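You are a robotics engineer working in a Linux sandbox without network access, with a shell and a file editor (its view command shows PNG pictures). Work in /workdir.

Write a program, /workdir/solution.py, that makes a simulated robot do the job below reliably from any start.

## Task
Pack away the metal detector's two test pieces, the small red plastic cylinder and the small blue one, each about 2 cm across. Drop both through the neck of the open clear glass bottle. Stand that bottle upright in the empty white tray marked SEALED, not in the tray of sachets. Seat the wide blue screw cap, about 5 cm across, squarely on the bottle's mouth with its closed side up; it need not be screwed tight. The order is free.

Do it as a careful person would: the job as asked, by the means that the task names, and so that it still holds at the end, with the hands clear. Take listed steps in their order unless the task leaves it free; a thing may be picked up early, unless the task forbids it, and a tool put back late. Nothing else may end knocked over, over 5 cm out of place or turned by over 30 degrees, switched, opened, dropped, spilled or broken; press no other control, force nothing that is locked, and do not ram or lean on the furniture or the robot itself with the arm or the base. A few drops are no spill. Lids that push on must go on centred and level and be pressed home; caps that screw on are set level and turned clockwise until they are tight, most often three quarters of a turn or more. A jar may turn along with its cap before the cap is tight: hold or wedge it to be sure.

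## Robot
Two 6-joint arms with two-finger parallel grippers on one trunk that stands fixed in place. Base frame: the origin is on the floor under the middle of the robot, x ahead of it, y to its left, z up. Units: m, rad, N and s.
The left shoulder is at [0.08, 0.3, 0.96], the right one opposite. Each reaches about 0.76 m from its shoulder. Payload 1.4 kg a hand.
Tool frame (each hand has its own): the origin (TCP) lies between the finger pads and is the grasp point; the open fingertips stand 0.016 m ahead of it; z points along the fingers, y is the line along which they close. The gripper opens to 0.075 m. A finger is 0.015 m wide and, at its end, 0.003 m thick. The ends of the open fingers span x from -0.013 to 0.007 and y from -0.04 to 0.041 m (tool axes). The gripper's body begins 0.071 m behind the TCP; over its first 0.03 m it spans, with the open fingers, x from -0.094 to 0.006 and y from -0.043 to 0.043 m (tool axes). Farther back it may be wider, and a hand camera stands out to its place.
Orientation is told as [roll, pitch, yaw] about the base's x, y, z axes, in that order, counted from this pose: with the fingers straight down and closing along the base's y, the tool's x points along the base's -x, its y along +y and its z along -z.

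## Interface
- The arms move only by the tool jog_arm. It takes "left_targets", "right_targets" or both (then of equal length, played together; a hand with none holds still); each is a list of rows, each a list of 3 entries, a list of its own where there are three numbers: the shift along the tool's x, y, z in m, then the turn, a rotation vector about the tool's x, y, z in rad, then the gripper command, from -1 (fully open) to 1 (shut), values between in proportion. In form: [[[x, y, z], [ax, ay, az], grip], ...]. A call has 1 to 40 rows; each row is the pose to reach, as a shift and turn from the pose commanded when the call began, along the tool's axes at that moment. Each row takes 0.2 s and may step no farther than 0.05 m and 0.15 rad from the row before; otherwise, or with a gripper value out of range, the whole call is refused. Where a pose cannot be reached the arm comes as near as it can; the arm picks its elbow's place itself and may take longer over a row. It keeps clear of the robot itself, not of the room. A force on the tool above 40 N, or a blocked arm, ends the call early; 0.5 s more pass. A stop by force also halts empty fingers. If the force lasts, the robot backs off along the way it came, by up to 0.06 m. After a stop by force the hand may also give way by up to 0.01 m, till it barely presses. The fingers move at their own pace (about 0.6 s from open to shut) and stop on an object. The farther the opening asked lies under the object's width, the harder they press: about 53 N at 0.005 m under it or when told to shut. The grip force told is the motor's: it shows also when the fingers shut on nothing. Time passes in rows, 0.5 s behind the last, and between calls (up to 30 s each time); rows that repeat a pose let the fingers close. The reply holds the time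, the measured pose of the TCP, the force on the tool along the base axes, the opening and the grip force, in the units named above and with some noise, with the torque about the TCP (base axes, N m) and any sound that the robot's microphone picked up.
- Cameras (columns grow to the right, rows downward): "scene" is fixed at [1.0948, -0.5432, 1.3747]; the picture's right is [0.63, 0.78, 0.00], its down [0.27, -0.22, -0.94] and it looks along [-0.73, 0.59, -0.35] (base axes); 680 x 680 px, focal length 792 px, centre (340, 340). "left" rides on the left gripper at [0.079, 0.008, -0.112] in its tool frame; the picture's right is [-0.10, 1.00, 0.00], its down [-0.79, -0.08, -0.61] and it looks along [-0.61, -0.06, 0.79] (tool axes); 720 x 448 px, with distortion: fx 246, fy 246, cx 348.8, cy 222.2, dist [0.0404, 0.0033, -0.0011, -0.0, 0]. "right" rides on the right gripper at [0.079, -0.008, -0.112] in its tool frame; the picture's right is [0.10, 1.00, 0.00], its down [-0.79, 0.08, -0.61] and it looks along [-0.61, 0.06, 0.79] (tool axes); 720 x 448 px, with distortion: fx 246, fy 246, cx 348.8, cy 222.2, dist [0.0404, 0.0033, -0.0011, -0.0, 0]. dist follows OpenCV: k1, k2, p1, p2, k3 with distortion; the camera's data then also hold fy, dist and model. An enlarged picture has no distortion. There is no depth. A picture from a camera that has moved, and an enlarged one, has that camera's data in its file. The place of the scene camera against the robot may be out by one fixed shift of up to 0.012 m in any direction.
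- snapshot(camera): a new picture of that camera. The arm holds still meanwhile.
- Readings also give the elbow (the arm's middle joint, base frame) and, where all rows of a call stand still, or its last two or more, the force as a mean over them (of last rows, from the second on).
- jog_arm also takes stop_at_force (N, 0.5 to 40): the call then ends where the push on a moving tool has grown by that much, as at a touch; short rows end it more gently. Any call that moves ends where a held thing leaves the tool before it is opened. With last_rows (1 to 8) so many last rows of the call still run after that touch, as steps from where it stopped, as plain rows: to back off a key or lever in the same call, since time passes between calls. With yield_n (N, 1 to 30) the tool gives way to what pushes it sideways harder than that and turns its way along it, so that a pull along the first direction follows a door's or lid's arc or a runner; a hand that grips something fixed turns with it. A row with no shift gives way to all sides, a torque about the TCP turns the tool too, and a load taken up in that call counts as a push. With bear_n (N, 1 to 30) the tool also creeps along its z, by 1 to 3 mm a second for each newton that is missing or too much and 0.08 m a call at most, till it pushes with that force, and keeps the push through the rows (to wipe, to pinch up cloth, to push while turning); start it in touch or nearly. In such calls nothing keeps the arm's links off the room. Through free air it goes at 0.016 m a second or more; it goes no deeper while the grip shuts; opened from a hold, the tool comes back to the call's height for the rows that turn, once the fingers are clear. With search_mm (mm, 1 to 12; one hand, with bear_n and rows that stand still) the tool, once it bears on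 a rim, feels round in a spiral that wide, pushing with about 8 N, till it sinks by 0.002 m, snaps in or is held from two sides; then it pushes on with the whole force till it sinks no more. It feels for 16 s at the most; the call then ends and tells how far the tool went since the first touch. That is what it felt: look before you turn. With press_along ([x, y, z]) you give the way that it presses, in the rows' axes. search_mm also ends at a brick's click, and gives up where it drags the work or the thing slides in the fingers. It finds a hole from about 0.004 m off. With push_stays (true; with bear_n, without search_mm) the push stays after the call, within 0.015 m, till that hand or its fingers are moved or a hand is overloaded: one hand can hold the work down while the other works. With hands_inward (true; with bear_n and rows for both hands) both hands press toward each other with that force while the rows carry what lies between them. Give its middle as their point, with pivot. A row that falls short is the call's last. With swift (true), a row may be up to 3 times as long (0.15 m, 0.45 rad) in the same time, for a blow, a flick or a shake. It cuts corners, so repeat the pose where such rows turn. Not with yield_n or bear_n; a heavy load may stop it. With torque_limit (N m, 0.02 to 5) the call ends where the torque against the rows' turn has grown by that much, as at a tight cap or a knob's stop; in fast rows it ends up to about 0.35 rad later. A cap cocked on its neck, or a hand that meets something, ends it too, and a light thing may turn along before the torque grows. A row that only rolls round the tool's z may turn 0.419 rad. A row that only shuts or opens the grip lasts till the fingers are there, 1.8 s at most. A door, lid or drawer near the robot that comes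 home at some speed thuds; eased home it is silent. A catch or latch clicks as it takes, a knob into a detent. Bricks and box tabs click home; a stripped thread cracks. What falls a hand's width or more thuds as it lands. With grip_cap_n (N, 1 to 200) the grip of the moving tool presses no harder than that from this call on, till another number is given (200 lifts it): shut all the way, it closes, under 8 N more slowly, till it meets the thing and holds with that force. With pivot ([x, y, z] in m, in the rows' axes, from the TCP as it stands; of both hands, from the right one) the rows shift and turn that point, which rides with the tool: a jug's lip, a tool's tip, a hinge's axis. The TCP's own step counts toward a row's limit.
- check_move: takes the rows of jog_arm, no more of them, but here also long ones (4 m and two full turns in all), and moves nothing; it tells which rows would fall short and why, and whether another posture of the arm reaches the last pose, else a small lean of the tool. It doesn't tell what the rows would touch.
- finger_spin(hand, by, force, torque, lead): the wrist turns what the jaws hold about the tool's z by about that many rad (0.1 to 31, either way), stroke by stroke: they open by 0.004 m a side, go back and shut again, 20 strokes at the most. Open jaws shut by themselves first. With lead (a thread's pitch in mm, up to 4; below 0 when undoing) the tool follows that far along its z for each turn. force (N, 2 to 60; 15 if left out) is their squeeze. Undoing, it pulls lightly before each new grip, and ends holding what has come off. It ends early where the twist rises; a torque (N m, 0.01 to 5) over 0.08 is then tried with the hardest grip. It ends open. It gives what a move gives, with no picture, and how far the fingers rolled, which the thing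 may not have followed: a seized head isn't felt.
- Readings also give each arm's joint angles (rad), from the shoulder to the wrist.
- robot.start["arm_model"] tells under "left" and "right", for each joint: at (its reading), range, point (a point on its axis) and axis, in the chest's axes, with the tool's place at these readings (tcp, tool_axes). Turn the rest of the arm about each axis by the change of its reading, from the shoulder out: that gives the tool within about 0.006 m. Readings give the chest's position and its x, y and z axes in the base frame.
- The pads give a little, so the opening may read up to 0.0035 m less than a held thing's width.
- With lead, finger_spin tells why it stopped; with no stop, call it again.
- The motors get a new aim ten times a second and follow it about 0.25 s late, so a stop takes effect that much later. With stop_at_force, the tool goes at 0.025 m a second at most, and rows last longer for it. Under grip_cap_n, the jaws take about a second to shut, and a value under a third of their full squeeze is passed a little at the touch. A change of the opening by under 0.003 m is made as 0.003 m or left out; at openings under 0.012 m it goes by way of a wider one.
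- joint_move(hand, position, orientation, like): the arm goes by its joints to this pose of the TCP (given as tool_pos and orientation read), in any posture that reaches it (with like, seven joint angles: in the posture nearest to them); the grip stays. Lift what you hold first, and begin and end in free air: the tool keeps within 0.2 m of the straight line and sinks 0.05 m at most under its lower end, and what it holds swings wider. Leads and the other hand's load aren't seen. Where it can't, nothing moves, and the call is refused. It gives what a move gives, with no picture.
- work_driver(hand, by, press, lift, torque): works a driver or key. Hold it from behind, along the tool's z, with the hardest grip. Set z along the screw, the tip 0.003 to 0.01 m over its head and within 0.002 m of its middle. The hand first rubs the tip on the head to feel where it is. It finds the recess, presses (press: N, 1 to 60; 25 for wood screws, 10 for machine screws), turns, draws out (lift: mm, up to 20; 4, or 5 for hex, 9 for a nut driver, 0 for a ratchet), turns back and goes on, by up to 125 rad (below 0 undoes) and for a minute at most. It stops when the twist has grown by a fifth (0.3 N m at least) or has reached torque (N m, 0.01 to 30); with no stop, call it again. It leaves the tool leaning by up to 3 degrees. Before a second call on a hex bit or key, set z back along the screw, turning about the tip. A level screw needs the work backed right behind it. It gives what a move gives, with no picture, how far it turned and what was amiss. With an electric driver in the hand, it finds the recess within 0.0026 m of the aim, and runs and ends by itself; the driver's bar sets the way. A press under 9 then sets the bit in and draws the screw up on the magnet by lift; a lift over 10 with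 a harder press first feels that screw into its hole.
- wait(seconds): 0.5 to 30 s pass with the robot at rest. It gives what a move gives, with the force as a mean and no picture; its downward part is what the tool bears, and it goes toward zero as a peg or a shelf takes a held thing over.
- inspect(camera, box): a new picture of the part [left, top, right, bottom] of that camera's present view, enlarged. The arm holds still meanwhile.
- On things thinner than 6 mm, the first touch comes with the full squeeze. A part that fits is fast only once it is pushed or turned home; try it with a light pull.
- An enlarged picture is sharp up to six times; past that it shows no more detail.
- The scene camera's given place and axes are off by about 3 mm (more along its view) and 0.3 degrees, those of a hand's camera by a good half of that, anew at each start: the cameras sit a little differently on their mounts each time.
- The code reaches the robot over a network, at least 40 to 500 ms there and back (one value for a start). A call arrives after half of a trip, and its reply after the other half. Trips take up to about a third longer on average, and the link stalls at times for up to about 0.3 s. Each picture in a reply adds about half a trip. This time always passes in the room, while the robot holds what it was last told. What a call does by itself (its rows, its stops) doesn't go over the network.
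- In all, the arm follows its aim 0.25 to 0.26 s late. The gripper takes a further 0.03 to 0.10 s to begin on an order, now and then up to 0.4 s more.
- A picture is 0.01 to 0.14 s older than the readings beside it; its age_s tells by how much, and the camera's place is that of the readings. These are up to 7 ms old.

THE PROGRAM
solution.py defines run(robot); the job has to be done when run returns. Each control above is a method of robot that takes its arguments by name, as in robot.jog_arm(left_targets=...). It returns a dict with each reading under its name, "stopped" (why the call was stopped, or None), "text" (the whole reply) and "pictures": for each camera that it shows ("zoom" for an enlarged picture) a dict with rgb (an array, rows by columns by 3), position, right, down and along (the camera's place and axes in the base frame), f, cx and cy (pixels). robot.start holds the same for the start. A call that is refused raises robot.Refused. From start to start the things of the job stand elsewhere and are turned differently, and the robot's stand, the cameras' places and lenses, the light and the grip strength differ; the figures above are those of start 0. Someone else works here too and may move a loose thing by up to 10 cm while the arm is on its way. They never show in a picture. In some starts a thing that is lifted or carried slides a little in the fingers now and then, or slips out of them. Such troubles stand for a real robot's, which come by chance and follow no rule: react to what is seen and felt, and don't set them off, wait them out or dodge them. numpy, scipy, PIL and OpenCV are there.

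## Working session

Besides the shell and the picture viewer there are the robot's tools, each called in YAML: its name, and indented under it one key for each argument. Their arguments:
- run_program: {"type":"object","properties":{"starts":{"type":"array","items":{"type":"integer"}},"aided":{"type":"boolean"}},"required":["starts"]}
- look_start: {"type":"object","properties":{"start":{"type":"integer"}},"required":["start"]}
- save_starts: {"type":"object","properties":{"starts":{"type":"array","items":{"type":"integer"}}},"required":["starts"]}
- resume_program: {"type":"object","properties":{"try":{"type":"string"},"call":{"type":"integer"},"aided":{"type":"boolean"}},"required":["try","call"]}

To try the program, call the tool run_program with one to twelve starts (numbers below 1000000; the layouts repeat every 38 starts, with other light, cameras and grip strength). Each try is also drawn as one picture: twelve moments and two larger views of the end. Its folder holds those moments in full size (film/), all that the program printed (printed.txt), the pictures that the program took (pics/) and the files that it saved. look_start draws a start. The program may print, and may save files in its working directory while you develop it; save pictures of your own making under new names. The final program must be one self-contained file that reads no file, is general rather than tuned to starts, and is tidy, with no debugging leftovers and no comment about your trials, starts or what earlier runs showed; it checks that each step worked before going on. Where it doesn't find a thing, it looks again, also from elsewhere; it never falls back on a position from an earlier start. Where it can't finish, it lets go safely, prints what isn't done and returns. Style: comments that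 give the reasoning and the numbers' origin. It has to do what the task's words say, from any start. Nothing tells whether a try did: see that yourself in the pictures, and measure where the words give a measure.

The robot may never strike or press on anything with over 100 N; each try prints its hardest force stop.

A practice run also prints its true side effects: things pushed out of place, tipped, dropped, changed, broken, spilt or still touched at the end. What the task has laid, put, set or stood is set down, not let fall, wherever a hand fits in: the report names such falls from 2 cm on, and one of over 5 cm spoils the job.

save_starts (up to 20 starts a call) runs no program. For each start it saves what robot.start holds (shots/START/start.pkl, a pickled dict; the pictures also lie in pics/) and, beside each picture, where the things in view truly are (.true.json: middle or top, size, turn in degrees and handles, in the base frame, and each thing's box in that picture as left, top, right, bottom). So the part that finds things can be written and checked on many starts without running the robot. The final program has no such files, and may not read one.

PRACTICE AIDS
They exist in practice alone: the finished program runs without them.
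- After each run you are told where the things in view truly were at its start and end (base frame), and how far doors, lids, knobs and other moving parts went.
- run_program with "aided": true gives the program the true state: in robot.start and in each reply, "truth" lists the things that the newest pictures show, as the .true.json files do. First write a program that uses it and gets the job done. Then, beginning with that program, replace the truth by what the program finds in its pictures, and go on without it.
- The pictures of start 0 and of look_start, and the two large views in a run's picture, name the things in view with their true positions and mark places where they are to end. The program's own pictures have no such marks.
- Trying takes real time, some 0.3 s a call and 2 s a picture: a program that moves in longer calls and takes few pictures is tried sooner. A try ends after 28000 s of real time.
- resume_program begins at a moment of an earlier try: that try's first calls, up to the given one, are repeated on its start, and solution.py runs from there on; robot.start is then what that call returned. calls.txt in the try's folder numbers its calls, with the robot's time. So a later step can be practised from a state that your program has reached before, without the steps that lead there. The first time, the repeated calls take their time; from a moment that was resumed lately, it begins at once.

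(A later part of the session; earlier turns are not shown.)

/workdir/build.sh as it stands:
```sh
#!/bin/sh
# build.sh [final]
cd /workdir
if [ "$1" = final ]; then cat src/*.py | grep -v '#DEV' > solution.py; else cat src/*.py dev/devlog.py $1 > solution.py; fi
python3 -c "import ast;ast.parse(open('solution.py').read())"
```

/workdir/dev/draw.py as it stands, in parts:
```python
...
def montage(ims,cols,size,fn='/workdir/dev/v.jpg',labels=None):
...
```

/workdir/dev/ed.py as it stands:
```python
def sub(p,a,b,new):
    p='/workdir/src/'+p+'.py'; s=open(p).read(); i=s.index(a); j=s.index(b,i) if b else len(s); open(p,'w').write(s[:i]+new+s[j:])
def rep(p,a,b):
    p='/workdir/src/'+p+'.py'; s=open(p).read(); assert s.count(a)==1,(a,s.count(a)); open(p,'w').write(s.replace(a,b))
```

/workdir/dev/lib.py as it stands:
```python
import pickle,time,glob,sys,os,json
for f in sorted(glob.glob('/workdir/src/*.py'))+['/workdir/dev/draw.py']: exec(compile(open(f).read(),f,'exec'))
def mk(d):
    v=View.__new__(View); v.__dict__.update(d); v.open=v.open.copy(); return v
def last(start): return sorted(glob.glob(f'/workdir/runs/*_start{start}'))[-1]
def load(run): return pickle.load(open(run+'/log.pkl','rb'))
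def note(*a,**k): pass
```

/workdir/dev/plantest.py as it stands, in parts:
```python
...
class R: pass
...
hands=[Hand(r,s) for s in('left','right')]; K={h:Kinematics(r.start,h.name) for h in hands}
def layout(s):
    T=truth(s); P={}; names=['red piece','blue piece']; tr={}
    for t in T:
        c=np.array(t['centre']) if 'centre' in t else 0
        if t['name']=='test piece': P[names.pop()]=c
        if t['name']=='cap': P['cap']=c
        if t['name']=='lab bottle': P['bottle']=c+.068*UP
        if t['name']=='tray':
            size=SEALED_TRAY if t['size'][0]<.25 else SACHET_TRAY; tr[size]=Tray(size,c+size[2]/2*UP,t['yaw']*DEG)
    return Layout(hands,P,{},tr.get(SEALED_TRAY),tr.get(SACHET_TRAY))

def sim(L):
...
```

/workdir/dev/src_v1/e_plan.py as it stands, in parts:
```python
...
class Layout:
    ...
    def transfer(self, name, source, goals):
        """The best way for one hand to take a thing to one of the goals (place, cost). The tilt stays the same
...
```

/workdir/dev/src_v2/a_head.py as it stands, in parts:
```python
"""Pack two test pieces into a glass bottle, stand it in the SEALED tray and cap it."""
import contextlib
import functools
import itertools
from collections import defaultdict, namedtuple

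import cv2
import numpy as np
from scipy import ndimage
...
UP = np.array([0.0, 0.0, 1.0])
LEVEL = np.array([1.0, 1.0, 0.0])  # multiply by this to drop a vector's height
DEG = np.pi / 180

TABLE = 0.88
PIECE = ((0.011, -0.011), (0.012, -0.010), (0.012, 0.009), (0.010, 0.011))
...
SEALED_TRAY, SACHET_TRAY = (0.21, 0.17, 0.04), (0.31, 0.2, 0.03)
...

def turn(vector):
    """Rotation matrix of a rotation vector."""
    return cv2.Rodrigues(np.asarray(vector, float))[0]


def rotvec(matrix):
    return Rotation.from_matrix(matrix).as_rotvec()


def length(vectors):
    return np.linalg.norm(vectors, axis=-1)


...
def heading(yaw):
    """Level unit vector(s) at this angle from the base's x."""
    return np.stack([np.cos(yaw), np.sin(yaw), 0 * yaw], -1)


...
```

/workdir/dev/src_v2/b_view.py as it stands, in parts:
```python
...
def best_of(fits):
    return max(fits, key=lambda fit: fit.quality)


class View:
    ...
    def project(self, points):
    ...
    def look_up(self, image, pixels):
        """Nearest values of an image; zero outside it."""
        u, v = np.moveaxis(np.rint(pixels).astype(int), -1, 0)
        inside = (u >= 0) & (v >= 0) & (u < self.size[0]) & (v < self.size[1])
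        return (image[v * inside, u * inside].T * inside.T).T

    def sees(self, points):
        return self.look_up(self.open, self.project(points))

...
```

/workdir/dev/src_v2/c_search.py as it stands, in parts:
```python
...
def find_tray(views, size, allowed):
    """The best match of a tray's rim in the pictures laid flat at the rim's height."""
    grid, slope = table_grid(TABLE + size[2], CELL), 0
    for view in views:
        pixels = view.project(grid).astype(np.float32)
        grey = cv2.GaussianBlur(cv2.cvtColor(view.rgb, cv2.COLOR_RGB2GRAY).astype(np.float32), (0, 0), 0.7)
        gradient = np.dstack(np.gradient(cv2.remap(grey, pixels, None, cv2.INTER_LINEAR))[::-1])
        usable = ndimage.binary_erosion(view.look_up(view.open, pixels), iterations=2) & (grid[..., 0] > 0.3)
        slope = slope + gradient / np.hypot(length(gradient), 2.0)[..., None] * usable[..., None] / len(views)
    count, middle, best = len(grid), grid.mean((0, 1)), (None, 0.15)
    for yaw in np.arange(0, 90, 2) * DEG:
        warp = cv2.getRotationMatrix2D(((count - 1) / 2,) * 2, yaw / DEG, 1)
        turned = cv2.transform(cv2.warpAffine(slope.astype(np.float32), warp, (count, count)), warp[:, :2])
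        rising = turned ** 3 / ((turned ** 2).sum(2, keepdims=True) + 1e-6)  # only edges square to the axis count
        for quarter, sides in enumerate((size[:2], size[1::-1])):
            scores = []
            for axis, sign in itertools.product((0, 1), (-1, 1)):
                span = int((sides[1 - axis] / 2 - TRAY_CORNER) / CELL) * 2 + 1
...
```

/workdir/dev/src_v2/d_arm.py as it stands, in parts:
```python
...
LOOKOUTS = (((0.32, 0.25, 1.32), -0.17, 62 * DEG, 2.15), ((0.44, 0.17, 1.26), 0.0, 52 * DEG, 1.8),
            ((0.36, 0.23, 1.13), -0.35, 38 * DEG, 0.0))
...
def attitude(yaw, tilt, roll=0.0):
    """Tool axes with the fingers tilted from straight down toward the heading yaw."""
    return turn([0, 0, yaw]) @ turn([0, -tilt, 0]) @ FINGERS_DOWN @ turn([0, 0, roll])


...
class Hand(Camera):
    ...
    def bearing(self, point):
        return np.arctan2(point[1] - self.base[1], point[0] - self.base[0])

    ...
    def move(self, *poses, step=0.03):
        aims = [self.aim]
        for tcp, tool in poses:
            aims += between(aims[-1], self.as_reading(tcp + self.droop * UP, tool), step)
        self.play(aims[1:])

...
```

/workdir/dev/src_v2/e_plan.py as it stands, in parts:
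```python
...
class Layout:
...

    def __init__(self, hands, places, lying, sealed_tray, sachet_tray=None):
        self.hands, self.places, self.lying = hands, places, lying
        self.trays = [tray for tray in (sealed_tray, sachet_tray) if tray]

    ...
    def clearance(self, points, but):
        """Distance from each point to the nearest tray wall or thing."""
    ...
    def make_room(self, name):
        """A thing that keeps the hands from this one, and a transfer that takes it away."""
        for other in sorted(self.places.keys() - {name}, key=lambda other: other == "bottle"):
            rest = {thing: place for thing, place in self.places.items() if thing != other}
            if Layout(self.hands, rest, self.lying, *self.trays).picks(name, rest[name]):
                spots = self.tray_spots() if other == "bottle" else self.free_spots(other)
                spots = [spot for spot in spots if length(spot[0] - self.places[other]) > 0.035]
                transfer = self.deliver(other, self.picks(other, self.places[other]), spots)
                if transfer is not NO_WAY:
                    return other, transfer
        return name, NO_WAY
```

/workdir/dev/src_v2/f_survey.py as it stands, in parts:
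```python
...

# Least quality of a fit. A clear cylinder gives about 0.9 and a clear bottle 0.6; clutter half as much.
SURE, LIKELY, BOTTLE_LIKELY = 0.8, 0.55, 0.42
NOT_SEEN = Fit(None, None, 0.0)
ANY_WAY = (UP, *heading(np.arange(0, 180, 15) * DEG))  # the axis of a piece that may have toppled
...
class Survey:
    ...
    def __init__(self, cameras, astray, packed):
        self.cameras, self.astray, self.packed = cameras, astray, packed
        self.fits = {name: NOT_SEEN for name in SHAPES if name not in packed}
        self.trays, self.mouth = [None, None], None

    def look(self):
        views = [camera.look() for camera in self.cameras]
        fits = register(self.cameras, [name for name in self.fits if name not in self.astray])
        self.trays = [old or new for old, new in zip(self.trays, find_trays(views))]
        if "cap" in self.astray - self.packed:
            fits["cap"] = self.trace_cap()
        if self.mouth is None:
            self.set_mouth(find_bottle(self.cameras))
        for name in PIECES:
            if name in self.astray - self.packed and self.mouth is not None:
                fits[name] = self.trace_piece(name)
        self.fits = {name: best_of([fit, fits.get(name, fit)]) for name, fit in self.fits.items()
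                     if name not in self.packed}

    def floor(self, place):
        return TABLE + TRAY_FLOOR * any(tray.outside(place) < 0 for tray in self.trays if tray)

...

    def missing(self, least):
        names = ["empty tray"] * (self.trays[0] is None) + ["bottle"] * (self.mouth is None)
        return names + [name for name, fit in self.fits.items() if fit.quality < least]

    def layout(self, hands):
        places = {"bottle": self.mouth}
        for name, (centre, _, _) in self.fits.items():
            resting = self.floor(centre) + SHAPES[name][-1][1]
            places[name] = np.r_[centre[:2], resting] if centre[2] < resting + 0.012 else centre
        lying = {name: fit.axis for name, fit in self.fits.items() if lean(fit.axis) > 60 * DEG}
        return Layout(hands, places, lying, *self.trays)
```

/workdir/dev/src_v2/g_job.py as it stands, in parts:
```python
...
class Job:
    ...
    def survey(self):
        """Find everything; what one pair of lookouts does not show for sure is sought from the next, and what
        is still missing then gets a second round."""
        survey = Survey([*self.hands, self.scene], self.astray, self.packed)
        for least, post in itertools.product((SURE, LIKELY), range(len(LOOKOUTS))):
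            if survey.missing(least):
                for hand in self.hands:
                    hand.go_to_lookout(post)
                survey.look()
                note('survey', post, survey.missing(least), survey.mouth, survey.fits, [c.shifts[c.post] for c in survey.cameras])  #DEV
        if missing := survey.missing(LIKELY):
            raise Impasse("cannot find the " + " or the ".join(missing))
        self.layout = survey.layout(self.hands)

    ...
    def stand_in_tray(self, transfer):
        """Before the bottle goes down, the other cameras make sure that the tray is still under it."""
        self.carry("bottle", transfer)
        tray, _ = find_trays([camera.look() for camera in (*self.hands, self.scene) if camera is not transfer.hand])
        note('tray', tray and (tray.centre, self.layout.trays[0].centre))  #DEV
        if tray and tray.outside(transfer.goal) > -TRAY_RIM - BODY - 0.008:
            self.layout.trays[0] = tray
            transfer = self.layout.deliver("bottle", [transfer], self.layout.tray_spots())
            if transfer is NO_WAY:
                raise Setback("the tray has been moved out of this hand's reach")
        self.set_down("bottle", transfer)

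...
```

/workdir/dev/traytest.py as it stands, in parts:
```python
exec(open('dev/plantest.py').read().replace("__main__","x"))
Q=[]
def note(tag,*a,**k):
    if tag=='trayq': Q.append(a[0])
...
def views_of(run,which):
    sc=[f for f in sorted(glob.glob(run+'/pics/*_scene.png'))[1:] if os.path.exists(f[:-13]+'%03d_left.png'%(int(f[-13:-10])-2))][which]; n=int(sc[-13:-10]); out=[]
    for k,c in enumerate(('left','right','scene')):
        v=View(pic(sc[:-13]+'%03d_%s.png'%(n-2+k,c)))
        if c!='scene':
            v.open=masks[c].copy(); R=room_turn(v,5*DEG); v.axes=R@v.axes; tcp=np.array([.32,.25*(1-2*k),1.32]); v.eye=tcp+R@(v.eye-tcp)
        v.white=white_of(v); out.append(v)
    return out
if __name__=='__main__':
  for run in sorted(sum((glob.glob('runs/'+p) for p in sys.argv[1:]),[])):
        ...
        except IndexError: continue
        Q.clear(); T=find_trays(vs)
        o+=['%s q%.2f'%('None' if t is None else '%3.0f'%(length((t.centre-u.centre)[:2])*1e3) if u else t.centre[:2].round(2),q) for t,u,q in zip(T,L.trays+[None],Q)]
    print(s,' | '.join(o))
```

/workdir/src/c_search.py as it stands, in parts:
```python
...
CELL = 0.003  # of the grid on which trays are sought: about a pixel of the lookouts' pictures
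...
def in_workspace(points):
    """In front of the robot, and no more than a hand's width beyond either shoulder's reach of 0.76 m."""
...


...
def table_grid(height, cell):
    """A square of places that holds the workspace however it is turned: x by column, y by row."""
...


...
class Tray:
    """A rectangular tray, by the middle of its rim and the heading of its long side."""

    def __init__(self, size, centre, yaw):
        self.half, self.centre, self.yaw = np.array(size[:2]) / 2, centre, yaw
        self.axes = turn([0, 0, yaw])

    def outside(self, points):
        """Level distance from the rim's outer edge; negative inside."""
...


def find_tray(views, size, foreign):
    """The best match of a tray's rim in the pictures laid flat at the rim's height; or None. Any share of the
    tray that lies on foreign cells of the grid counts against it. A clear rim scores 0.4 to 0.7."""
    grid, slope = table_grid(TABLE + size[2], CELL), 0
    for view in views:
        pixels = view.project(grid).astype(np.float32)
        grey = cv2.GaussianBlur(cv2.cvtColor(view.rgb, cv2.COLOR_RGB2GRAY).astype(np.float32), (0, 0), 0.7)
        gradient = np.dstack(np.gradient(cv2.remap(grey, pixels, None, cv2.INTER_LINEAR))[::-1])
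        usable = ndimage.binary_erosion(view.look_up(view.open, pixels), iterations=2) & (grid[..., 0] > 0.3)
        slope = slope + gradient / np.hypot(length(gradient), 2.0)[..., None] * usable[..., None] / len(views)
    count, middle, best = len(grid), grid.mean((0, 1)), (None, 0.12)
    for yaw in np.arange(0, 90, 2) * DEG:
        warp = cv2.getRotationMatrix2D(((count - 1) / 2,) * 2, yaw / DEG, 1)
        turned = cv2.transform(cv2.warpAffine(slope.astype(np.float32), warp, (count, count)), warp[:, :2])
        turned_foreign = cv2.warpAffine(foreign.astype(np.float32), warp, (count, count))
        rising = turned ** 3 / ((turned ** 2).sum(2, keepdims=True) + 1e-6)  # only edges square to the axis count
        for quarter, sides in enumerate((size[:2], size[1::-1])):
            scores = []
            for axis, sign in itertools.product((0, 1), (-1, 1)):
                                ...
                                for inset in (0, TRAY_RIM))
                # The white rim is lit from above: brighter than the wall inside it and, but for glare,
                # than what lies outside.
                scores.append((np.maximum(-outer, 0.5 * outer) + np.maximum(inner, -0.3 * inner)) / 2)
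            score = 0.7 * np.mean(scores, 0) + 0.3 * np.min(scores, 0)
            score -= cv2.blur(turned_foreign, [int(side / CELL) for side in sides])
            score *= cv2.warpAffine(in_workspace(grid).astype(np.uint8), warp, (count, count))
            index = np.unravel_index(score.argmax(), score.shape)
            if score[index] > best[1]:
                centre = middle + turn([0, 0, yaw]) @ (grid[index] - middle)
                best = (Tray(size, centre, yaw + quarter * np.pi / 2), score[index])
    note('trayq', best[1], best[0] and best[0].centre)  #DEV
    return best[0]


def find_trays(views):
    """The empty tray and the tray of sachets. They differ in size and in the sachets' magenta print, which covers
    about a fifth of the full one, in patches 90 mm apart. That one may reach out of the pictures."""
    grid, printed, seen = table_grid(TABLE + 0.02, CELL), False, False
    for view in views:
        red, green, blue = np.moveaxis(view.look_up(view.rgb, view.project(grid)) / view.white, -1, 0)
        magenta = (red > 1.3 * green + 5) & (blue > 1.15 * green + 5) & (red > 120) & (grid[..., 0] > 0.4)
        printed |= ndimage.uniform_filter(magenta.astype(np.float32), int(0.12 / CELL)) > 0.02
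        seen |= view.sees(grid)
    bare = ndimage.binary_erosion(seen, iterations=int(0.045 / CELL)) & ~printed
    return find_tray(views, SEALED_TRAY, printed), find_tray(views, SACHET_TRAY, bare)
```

View /workdir/dev/v.jpg

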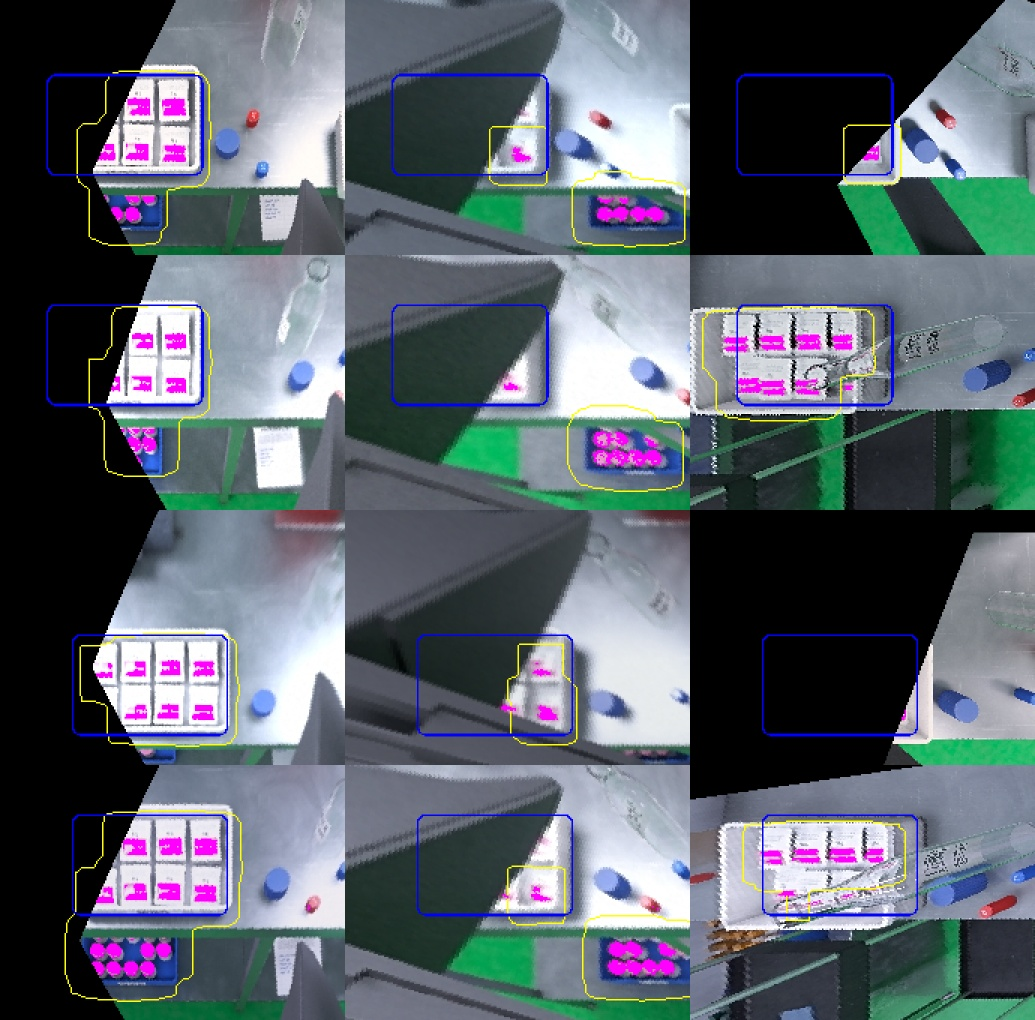

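```bash
cd /workdir && python3 - <<'EOF'
exec(open('dev/ed.py').read())
rep('c_search','(None, 0.12)','(None, 0.15)')
sub('c_search','def find_trays','','''def printed_cells(views):
    """Where on the grid the sachets lie. Their magenta print covers a fifth of their tray, in patches 90 mm apart."""
    grid, printed = table_grid(TABLE + 0.02, CELL), False
    for view in views:
        red, green, blue = np.moveaxis(view.look_up(view.rgb, view.project(grid)) / view.white, -1, 0)
        magenta = (red > 1.3 * green + 5) & (blue > 1.15 * green + 5) & (red > 120) & in_workspace(grid)
        printed |= ndimage.uniform_filter(magenta.astype(np.float32), int(0.12 / CELL)) > 0.02
    return printed


def find_sealed_tray(views):
    """The tray marked SEALED is told by its size and by being empty: its lettering may face any way."""
    return find_tray(views, SEALED_TRAY, ndimage.binary_erosion(printed_cells(views), iterations=int(0.04 / CELL)))


def find_sachet_tray(views):
    """This one stands off to the side, where only the camera most nearly over it shows much of it."""
    grid, printed = table_grid(TABLE, CELL), printed_cells(views)
    if not printed.any():
        return None
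    view = min(views, key=lambda view: length((view.eye - grid[printed].mean(0)) * LEVEL))
    shown = ndimage.binary_erosion(view.sees(grid), iterations=int(0.045 / CELL))
    return find_tray([view], SACHET_TRAY, shown & ~printed_cells([view]))
''')
rep('f_survey','self.trays = [old or new for old, new in zip(self.trays, find_trays(views))]','self.trays = [self.trays[0] or find_sealed_tray(views), self.trays[1] or find_sachet_tray(views)]')
rep('g_job','tray, _ = find_trays([camera','tray = find_sealed_tray([camera')
s=open('dev/traytest.py').read().replace('T=find_trays(vs)','T=find_sealed_tray(vs),find_sachet_tray(vs)'); open('dev/traytest.py','w').write(s)
EOF
time python3 dev/traytest.py '030*' '025*' '024_start1[47]' '024_start43' '021_start16'
```

```text
16  11 q0.30 |  15 q0.63 |  11 q0.29 |  15 q0.63
14   3 q0.43 |   6 q0.48 |   3 q0.39 |   6 q0.48
17   4 q0.34 |   5 q0.34 |   4 q0.35 |   5 q0.33
43   4 q0.43 |   5 q0.41 |   4 q0.44 |   5 q0.42
12  10 q0.24 |  10 q0.25 |   9 q0.26 |   4 q0.26
18   6 q0.34 |   2 q0.47 |   6 q0.36 |   2 q0.48
40  24 q0.31 |   4 q0.32 |  16 q0.29 |   4 q0.31
57   4 q0.40 |  10 q0.28 |   4 q0.41 |  10 q0.28
38   6 q0.33 |   6 q0.42 |   6 q0.33 |   6 q0.42
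39   8 q0.24 |   7 q0.28 |  13 q0.21 |   7 q0.28
41   5 q0.31 |   9 q0.73 |  20 q0.31 |   9 q0.70
42   3 q0.35 |  15 q0.38 |   3 q0.34 |  15 q0.40
44   3 q0.36 |  11 q0.43 |   4 q0.30 |   8 q0.43
45  13 q0.30 |   7 q0.40 |  12 q0.27 |   7 q0.40
46   5 q0.42 |   6 q0.51 |   5 q0.39 |   6 q0.51
47  12 q0.28 |   4 q0.34 | 206 q0.28 |   6 q0.33
48   5 q0.49 |   4 q0.45 |   5 q0.50 |   4 q0.49
49   4 q0.38 |   6 q0.34 |   3 q0.34 |   6 q0.32
51  18 q0.25 |  12 q0.38 |   4 q0.30 |  12 q0.38
53   5 q0.40 |   7 q0.40 |   5 q0.34 |   7 q0.40
real	2m39.308s
user	2m39.388s
sys	0m5.970s
```

```bash
cd /workdir && python3 - <<'EOF'
exec(open('dev/ed.py').read())
sub('c_search','def find_sealed_tray','def find_sachet_tray','''def find_sealed_tray(views):
    """The tray marked SEALED is told by its size and by being empty and white: its lettering may face any way."""
    grid = table_grid(TABLE + SEALED_TRAY[2], CELL)
    foreign = ndimage.binary_erosion(printed_cells(views), iterations=int(0.04 / CELL)).astype(float)
    for view in views:
        # Even in shade, white has over half the brightness of a picture's bright parts in every colour.
        whiteness = (view.rgb / view.white).min(2)
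        dull = (whiteness < 0.5 * np.percentile(whiteness[view.open], 90)) & view.open
        foreign += 0.5 * view.look_up(dull, view.project(grid)) / len(views)
    return find_tray(views, SEALED_TRAY, foreign)


''')
EOF
cat > dev/traytest2.py <<'EOF'
exec(open('dev/traytest.py').read().replace("'__main__'","'x'"))
ft=find_tray
for run in sorted(sum((glob.glob('runs/'+p) for p in sys.argv[1:]),[])):
    s=int(run.split('start')[1]); L=layout(s%38); o=[]
    vs=views_of(run,-1)
    for block in (0,1):
        find_tray=lambda v,sz,f: ft(v,sz,f+block*30*(length((table_grid(0,CELL)-L.trays[0].centre)*LEVEL)<.015))
        Q.clear(); t=find_sealed_tray(vs)
        o+=['%s q%.2f'%('None' if t is None else '%3.0f'%(length((t.centre-L.trays[0].centre)[:2])*1e3),Q[0])]
    print(s,' | '.join(o),end=' ;; ')
EOF
(python3 dev/traytest2.py '030*' > /tmp/a.txt &  python3 dev/traytest2.py '025*' '024_start1[347]' '024_start43' '021_start16' '023*' > /tmp/b.txt; wait); cat /tmp/a.txt /tmp/b.txt
```

```text
38   6 q0.28 | 249 q0.22 ;; 39  13 q0.17 | 308 q0.17 ;; 41  20 q0.26 | 210 q0.25 ;; 42   3 q0.29 | None q0.15 ;; 44   4 q0.26 | 370 q0.20 ;; 45  12 q0.22 | 249 q0.19 ;; 46   5 q0.35 | 368 q0.18 ;; 47 206 q0.22 | 206 q0.22 ;; 48   5 q0.47 | 269 q0.20 ;; 49   3 q0.30 | 257 q0.17 ;; 51  12 q0.25 | 216 q0.16 ;; 53   5 q0.29 | 344 q0.21 ;; 16  11 q0.26 | 335 q0.17 ;; 11   6 q0.29 | 209 q0.20 ;; 19 243 q0.20 | 243 q0.20 ;; 3 209 q0.31 | 209 q0.31 ;; 7 310 q0.22 | 310 q0.22 ;; 8  28 q0.18 | 344 q0.17 ;; 9   7 q0.26 | 197 q0.20 ;; 13  21 q0.36 | 276 q0.16 ;; 14   3 q0.35 | 408 q0.18 ;; 17   4 q0.31 | 367 q0.16 ;; 43   4 q0.39 | 259 q0.16 ;; 12   9 q0.20 | None q0.15 ;; 18   6 q0.32 | 370 q0.21 ;; 40  16 q0.24 | 662 q0.16 ;; 57   5 q0.40 | 194 q0.18 ;; 
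```

```bash
cd /workdir && python3 - <<'EOF'
exec(open('dev/traytest.py').read().replace("'__main__'","'x'"))
ims=[]
for run in ('030_start47','023_start3','023_start7'):
    views=views_of('runs/'+run,-1); L=layout(int(run.split('start')[1])%38)
    grid=table_grid(TABLE+.04,CELL); t=find_sealed_tray(views)
    for view in views:
        rgb=view.look_up(view.rgb, view.project(grid))
        im=rgb[:,:,::-1].copy(); im[np.abs(L.trays[0].outside(grid))<.0015]=(255,0,0); im[np.abs(t.outside(grid))<.0015]=(0,0,255)
        ims.append(np.ascontiguousarray(im[130:360,150:320].transpose(1,0,2)[::-1,::-1]))
montage(ims,3,(345,255))
EOF
```

```text
(no output)
```

View /workdir/dev/v.jpg

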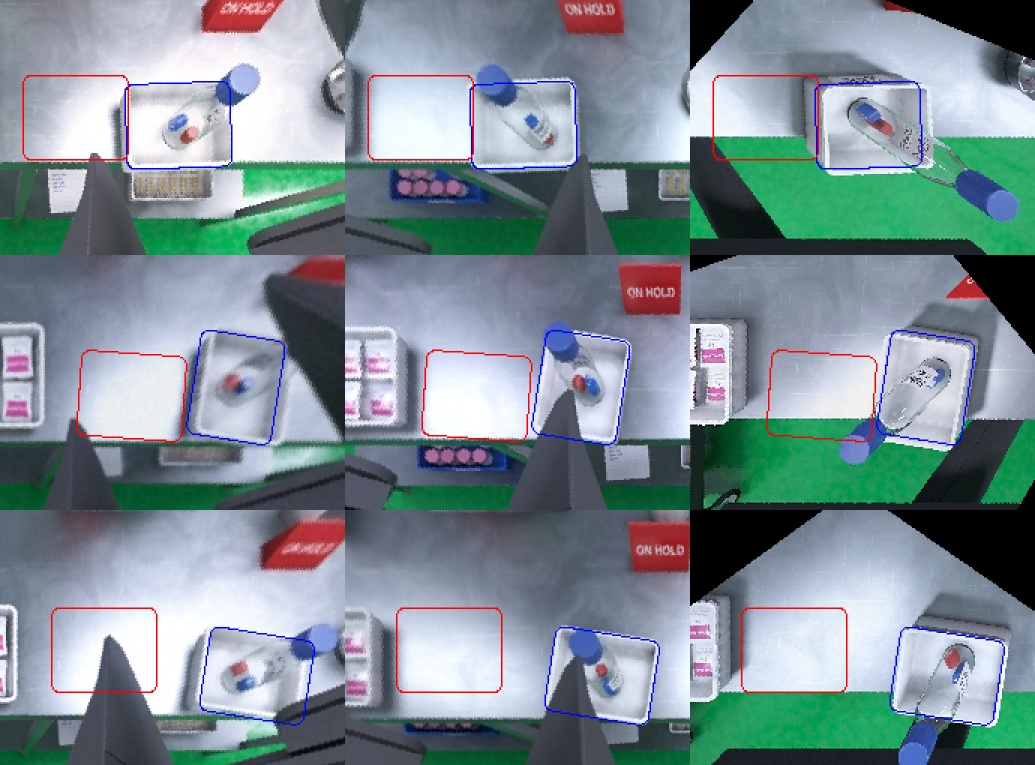

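```bash
cd /workdir && python3 - <<'EOF'
exec(open('dev/ed.py').read())
sub('c_search','def find_sealed_tray','def find_sachet_tray','''def find_sealed_tray(views):
    """The tray marked SEALED is told by its size and by being empty: its lettering may face any way."""
    return find_tray(views, SEALED_TRAY, ndimage.binary_erosion(printed_cells(views), iterations=int(0.04 / CELL)))


''')
rep('c_search','''        usable = ndimage''','''        # Glare on the steel fades outward on all sides, as a rim does; the median over 45 mm takes such ramps out.
        gradient -= cv2.resize(cv2.medianBlur(gradient[1::3, 1::3].copy(), 5), gradient.shape[1::-1])
        usable = ndimage''')
EOF
(python3 dev/traytest2.py '030*' > /tmp/a.txt &  python3 dev/traytest2.py '025*' '024_start1[347]' '024_start43' '021_start16' '023*' > /tmp/b.txt; wait); cat /tmp/a.txt /tmp/b.txt
```

```text
38   6 q0.36 | 330 q0.19 ;; 39  11 q0.21 | None q0.15 ;; 41   2 q0.24 | None q0.15 ;; 42  18 q0.20 | 663 q0.15 ;; 44   4 q0.25 | 194 q0.21 ;; 45  12 q0.23 | 609 q0.18 ;; 46   5 q0.33 | None q0.15 ;; 47 242 q0.24 | 242 q0.24 ;; 48   5 q0.48 | 160 q0.20 ;; 49   3 q0.31 | None q0.15 ;; 51   4 q0.26 | 231 q0.19 ;; 53   5 q0.35 | 288 q0.17 ;; 16  11 q0.22 | None q0.15 ;; 11   6 q0.36 | None q0.15 ;; 19   7 q0.28 | None q0.15 ;; 3  10 q0.24 | 517 q0.18 ;; 7 355 q0.16 | 355 q0.16 ;; 8  28 q0.20 | None q0.15 ;; 9   7 q0.28 | 169 q0.19 ;; 13  23 q0.31 | 208 q0.20 ;; 14   3 q0.33 | 144 q0.18 ;; 17   4 q0.37 | None q0.15 ;; 43   4 q0.44 | 576 q0.17 ;; 12  13 q0.20 | 283 q0.15 ;; 18   6 q0.38 | 653 q0.17 ;; 40   1 q0.25 | 177 q0.19 ;; 57   5 q0.40 | 259 q0.15 ;; 
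```

```bash
cd /workdir && python3 - <<'EOF'
s=open('dev/traytest.py').read()
s=s.replace("v.eye=tcp+R@(v.eye-tcp)\n","v.eye=tcp+R@(v.eye-tcp)-.22*UP*(rotvec(R)@np.cross(UP,heading(.547*(1-2*k)*SG)))\n        v.eye=v.eye+REG*np.array(eval(sv[k-3].strip('()')))\n")
s=s.replace("; out=[]\n","; out=[]; sv=[l for l in open(run+'/notes.txt') if l.split()[2]=='survey'][which].split()\n")
s=s.replace("Q=[]\n","""Q=[]; REG=float(os.environ.get('REG',1))
p,yaw,tilt,roll=LOOKOUTS[0]; SG=hands[0].bearing(p+attitude(yaw,tilt,roll)@hands[0].swivel)/.547
if os.environ.get('NOMED'): cv2.medianBlur=lambda a,k:0*a
""")
open('dev/traytest.py','w').write(s)
EOF
R="030* 025* 024_start1[347] 023_start[378]"; set -f; (python3 dev/traytest2.py $R > /tmp/a.txt &  NOMED=1 python3 dev/traytest2.py $R > /tmp/b.txt; wait); cat /tmp/a.txt; echo; echo; cat /tmp/b.txt
```

```text
3   1 q0.52 | 232 q0.19 ;; 7   7 q0.53 |  97 q0.20 ;; 8   8 q0.48 | None q0.15 ;; 13  10 q0.54 | 183 q0.18 ;; 14   9 q0.54 | 210 q0.18 ;; 17   5 q0.56 | 356 q0.15 ;; 12   9 q0.64 | 180 q0.19 ;; 18   3 q0.61 | 181 q0.21 ;; 40   3 q0.55 | 184 q0.24 ;; 57   7 q0.40 | 172 q0.15 ;; 38   8 q0.41 | 183 q0.16 ;; 39   3 q0.38 | None q0.15 ;; 41   2 q0.56 | 185 q0.18 ;; 42   4 q0.40 | 185 q0.18 ;; 44   6 q0.48 | 191 q0.21 ;; 45   4 q0.57 | 201 q0.16 ;; 46   6 q0.45 | 196 q0.21 ;; 47   1 q0.52 | 203 q0.25 ;; 48   5 q0.55 | 179 q0.22 ;; 49   8 q0.58 | 178 q0.18 ;; 51   5 q0.52 | 308 q0.18 ;; 53   6 q0.59 | 197 q0.18 ;; 

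3   1 q0.51 | 232 q0.33 ;; 7   7 q0.52 | 331 q0.24 ;; 8   8 q0.51 | 350 q0.21 ;; 13  10 q0.52 |  99 q0.20 ;; 14   9 q0.62 | 169 q0.20 ;; 17   5 q0.57 | 356 q0.20 ;; 12   9 q0.62 | 208 q0.23 ;; 18   3 q0.61 | 181 q0.26 ;; 40   3 q0.56 | 184 q0.22 ;; 57   7 q0.39 | 264 q0.20 ;; 38   8 q0.41 | 268 q0.21 ;; 39   3 q0.37 | 190 q0.25 ;; 41   2 q0.57 | 225 q0.28 ;; 42   4 q0.43 | 185 q0.20 ;; 44   6 q0.44 | 191 q0.22 ;; 45   4 q0.56 | 499 q0.20 ;; 46   6 q0.45 | 373 q0.23 ;; 47   2 q0.51 | 201 q0.34 ;; 48   5 q0.56 | 179 q0.24 ;; 49   8 q0.55 | 178 q0.20 ;; 51   5 q0.52 | 243 q0.23 ;; 53   6 q0.59 | 368 q0.24 ;; 
```

```bash
cd /workdir && python3 - <<'EOF'
exec(open('dev/ed.py').read())
sub('a_head','"""Pack two','import contextlib','''"""Pack two test pieces into a glass bottle, stand it in the SEALED tray and cap it.

Both hands overlook the table, one thing is moved, and they look again, which is also the check of that move.
The cameras give no depth, so distances come from the things' known sizes. The arms read their own poses several
degrees and millimetres wrong, so the hand's camera corrects every grip, and a thing is lined up with the bottle's
mouth by seeing both in one picture. Lengths are in metres and places in the base frame.
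"""
''')
sub('a_head','TABLE = 0.88','\n\ndef turn','''# Measured dimensions of the table and the things; where the things stand is always found in the pictures.
TABLE = 0.88
# Profiles as (radius, height over the middle), with their bevels: pieces of 24 x 22 mm, a cap of 48 x 26 mm.
PIECE = ((0.011, -0.011), (0.012, -0.010), (0.012, 0.009), (0.010, 0.011))
CAP = ((0.0239, -0.013), (0.0239, 0.0115), (0.0224, 0.013))
SHAPES = {"red piece": PIECE, "blue piece": PIECE, "cap": CAP}
PIECES = ("red piece", "blue piece")
# The bottle's radii and height, and its profile as (radius, height over the mouth): rim, neck, shoulder, body.
BORE, NECK, BODY, BOTTLE_HEIGHT = 0.0155, 0.0185, 0.035, 0.136
BOTTLE = ((0.017, 0.0), (NECK, -0.0012), (NECK, -0.022), (0.032, -0.044), (BODY, -0.054), (BODY, -0.132))
# The trays' length, width and height; their rim's width, corners' radius and floor's thickness.
SEALED_TRAY, SACHET_TRAY = (0.21, 0.17, 0.04), (0.31, 0.2, 0.03)
TRAY_RIM, TRAY_CORNER, TRAY_FLOOR = 0.008, 0.018, 0.004
''')
rep('c_search','''    def __init__(self, size, centre, yaw):
        self.half, self.centre, self.yaw = np.array(size[:2]) / 2, centre, yaw
        self.axes = turn([0, 0, yaw])''','''    def __init__(self, size, centre, yaw, quality):
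        self.half, self.centre, self.axes = np.array(size[:2]) / 2, centre, turn([0, 0, yaw])
        self.quality = quality''')
rep('c_search',''' counts against it. A clear rim scores 0.4 to 0.7."""''',''' counts against it."""''')
rep('c_search','count, middle, best = len(grid), grid.mean((0, 1)), (None, 0.15)','count, middle, trays = len(grid), grid.mean((0, 1)), []')
sub('c_search','            if score[index] > best[1]:','\n\ndef printed_cells','''            centre = middle + turn([0, 0, yaw]) @ (grid[index] - middle)
            trays.append(Tray(size, centre, yaw + quarter * np.pi / 2, score[index]))
    note('trayq', best_of(trays).quality, best_of(trays).centre)  #DEV
    return best_of(trays)
''')
rep('c_search',"at the rim's height; or None. Any share of the\n    tray that","at the rim's height. Any share of the tray\n    that")
sub('c_search','''    grid, printed = table_grid(TABLE, CELL), printed_cells(views)''','    shown =','''    grid, printed = table_grid(TABLE, CELL), printed_cells(views)
    view = min(views, key=lambda view: length((view.eye - grid[printed]) * LEVEL).sum())
''')
sub('f_survey','# Least quality of a fit','NOT_SEEN','''# Least quality of a fit. In clear view a cylinder gives about 0.9, the bottle 0.6 and a tray 0.5; clutter gives
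# about half as much.
SURE, LIKELY, BOTTLE_LIKELY, TRAY_SURE, TRAY_LIKELY = 0.8, 0.55, 0.42, 0.32, 0.22
''')
rep('f_survey','self.trays, self.mouth = [None, None], None','self.sealed_tray, self.sachet_tray, self.mouth = NOT_SEEN, NOT_SEEN, None')
rep('f_survey','self.trays = [self.trays[0] or find_sealed_tray(views), self.trays[1] or find_sachet_tray(views)]','''self.sealed_tray = best_of([self.sealed_tray, find_sealed_tray(views)])
        self.sachet_tray = best_of([self.sachet_tray, find_sachet_tray(views)])''')
rep('f_survey','''    def floor(self, place):
        return TABLE + TRAY_FLOOR * any(tray.outside(place) < 0 for tray in self.trays if tray)''','''    def trays(self):
        return [tray for tray in (self.sealed_tray, self.sachet_tray) if tray.quality > TRAY_LIKELY]

    def floor(self, place):
        return TABLE + TRAY_FLOOR * any(tray.outside(place) < 0 for tray in self.trays())''')
rep('f_survey','''    def missing(self, least):
        names = ["empty tray"] * (self.trays[0] is None) + ["bottle"] * (self.mouth is None)''','''    def missing(self, for_sure):
        """What has not been found. The tray of sachets only matters where it is near enough to show."""
        least, tray_least = (SURE, TRAY_SURE) if for_sure else (LIKELY, TRAY_LIKELY)
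        names = ["empty tray"] * int(self.sealed_tray.quality <= tray_least) + ["bottle"] * (self.mouth is None)''')
rep('f_survey','*self.trays)','*self.trays())')
rep('g_job','''        for least, post in itertools.product((SURE, LIKELY), range(len(LOOKOUTS))):
            if survey.missing(least):''','''        for for_sure, post in itertools.product((True, False), range(len(LOOKOUTS))):
            if survey.missing(for_sure):''')
rep('g_job',"post, survey.missing(least)","post, survey.missing(for_sure)")
rep('g_job','survey.missing(LIKELY)','survey.missing(for_sure=False)')
rep('g_job',"note('tray', tray and (tray.centre, self.layout.trays[0].centre))","note('tray', tray.centre, self.layout.trays[0].centre)")
rep('g_job','        if tray and tray.outside(transfer.goal) > -TRAY_RIM - BODY - 0.008:','        # Of the 18 mm that were planned between bottle and wall, 10 may be lost to the change of view.\n        if tray.quality > TRAY_SURE and tray.outside(transfer.goal) > -TRAY_RIM - BODY - 0.008:')
rep('e_plan','''    def __init__(self, hands, places, lying, sealed_tray, sachet_tray=None):
        self.hands, self.places, self.lying = hands, places, lying
        self.trays = [tray for tray in (sealed_tray, sachet_tray) if tray]''','''    def __init__(self, hands, places, lying, trays):
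        self.hands, self.places, self.lying = hands, places, lying
        self.trays = trays  # the SEALED one first''')
rep('e_plan','self.lying, *self.trays)','self.lying, self.trays)')
rep('f_survey','*self.trays())','self.trays())')
s=open('dev/plantest.py').read().replace("t['yaw']*DEG)","t['yaw']*DEG,1)").replace("tr.get(SEALED_TRAY),tr.get(SACHET_TRAY))","[tr[k] for k in (SEALED_TRAY,SACHET_TRAY) if k in tr])"); open('dev/plantest.py','w').write(s)
EOF
cat > dev/mc.py <<'EOF'
exec(open('dev/plantest.py').read().replace("__main__","x"))
rng=np.random.default_rng(int(sys.argv[1])); n=bad=0; t0=time.time()
while time.time()-t0<float(sys.argv[2]):
    s=rng.integers(20); L=layout(s)
    for name in rng.permutation(list(L.places))[:2]:
        for _ in range(50):
            p=L.places[name]+rng.uniform(.04,.1)*heading(rng.uniform(0,6.3)); rad=BODY if name=='bottle' else SHAPES[name][1][0]
            f=(p*LEVEL+TABLE*UP)[None]
            if L.clearance(f,name)[0]-rad>.02 and min(t.outside(p) for t in L.trays)>0 and np.hypot(p[0]-.06,abs(p[1])-.3)<(.75 if name=='bottle' else .715) and p[0]>L.trays[-1].centre[0]-.09:
                L.places[name]=p; break
    P=dict(L.places); o=sim(L); n+=1
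    if 'FAIL' in o[-1] or 'ROOM' in o: bad+='FAIL' in o[-1]; print(s,{k[:3]:v[:2].round(2).tolist() for k,v in P.items()},L.trays[0].centre[:2].round(2),' | '.join(o))
print(n,bad)
EOF
./build.sh; (python3 dev/mc.py 1 400 > /tmp/a.txt & python3 dev/mc.py 2 400 > /tmp/b.txt; wait); cat /tmp/a.txt /tmp/b.txt | cut -c1-290
```

```text
240 0
247 0
```

```bash
cd /workdir && ls && cat build.sh && wc -l src/*.py && ./build.sh && cat src/a_head.py
```

```text
build.sh
dev
pics
runs
shots
solution.py
src
start0
#!/bin/sh
# build.sh [final]
cd /workdir
if [ "$1" = final ]; then cat src/*.py | grep -v '#DEV' > solution.py; else cat src/*.py dev/devlog.py $1 > solution.py; fi
python3 -c "import ast;ast.parse(open('solution.py').read())"
   68 src/a_head.py
  266 src/b_view.py
  129 src/c_search.py
  294 src/d_arm.py
  201 src/e_plan.py
  164 src/f_survey.py
  299 src/g_job.py
 1421 total
"""Pack two test pieces into a glass bottle, stand it in the SEALED tray and cap it.

Both hands overlook the table, one thing is moved, and they look again, which is also the check of that move.
The cameras give no depth, so distances come from the things' known sizes. The arms read their own poses several
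degrees and millimetres wrong, so the hand's camera corrects every grip, and a thing is lined up with the bottle's
mouth by seeing both in one picture. Lengths are in metres and places in the base frame.
"""
import contextlib
import functools
import itertools
from collections import defaultdict, namedtuple

import cv2
import numpy as np
from scipy import ndimage
from scipy.spatial.transform import Rotation

UP = np.array([0.0, 0.0, 1.0])
LEVEL = np.array([1.0, 1.0, 0.0])  # multiply by this to drop a vector's height
DEG = np.pi / 180

# Measured dimensions of the table and the things; where the things stand is always found in the pictures.
TABLE = 0.88
# Profiles as (radius, height over the middle), with their bevels: pieces of 24 x 22 mm, a cap of 48 x 26 mm.
PIECE = ((0.011, -0.011), (0.012, -0.010), (0.012, 0.009), (0.010, 0.011))
CAP = ((0.0239, -0.013), (0.0239, 0.0115), (0.0224, 0.013))
SHAPES = {"red piece": PIECE, "blue piece": PIECE, "cap": CAP}
PIECES = ("red piece", "blue piece")
# The bottle's radii and height, and its profile as (radius, height over the mouth): rim, neck, shoulder, body.
BORE, NECK, BODY, BOTTLE_HEIGHT = 0.0155, 0.0185, 0.035, 0.136
BOTTLE = ((0.017, 0.0), (NECK, -0.0012), (NECK, -0.022), (0.032, -0.044), (BODY, -0.054), (BODY, -0.132))
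# The trays' length, width and height; their rim's width, corners' radius and floor's thickness.
SEALED_TRAY, SACHET_TRAY = (0.21, 0.17, 0.04), (0.31, 0.2, 0.03)
TRAY_RIM, TRAY_CORNER, TRAY_FLOOR = 0.008, 0.018, 0.004


def turn(vector):
    """Rotation matrix of a rotation vector."""
    return cv2.Rodrigues(np.asarray(vector, float))[0]


def rotvec(matrix):
    return Rotation.from_matrix(matrix).as_rotvec()


def length(vectors):
    return np.linalg.norm(vectors, axis=-1)


def unit(vectors):
    return vectors / np.maximum(length(vectors), 1e-12)[..., None]


def heading(yaw):
    """Level unit vector(s) at this angle from the base's x."""
    return np.stack([np.cos(yaw), np.sin(yaw), 0 * yaw], -1)


def swing(source, target):
    """The shortest rotation that takes one unit vector to another."""
    axis = np.cross(source, target)
    return turn(unit(axis) * np.arctan2(length(axis), source @ target))


def lean(axis):
    """Angle of an axis from the vertical."""
    return np.arccos(min(1.0, abs(axis[2])))
```

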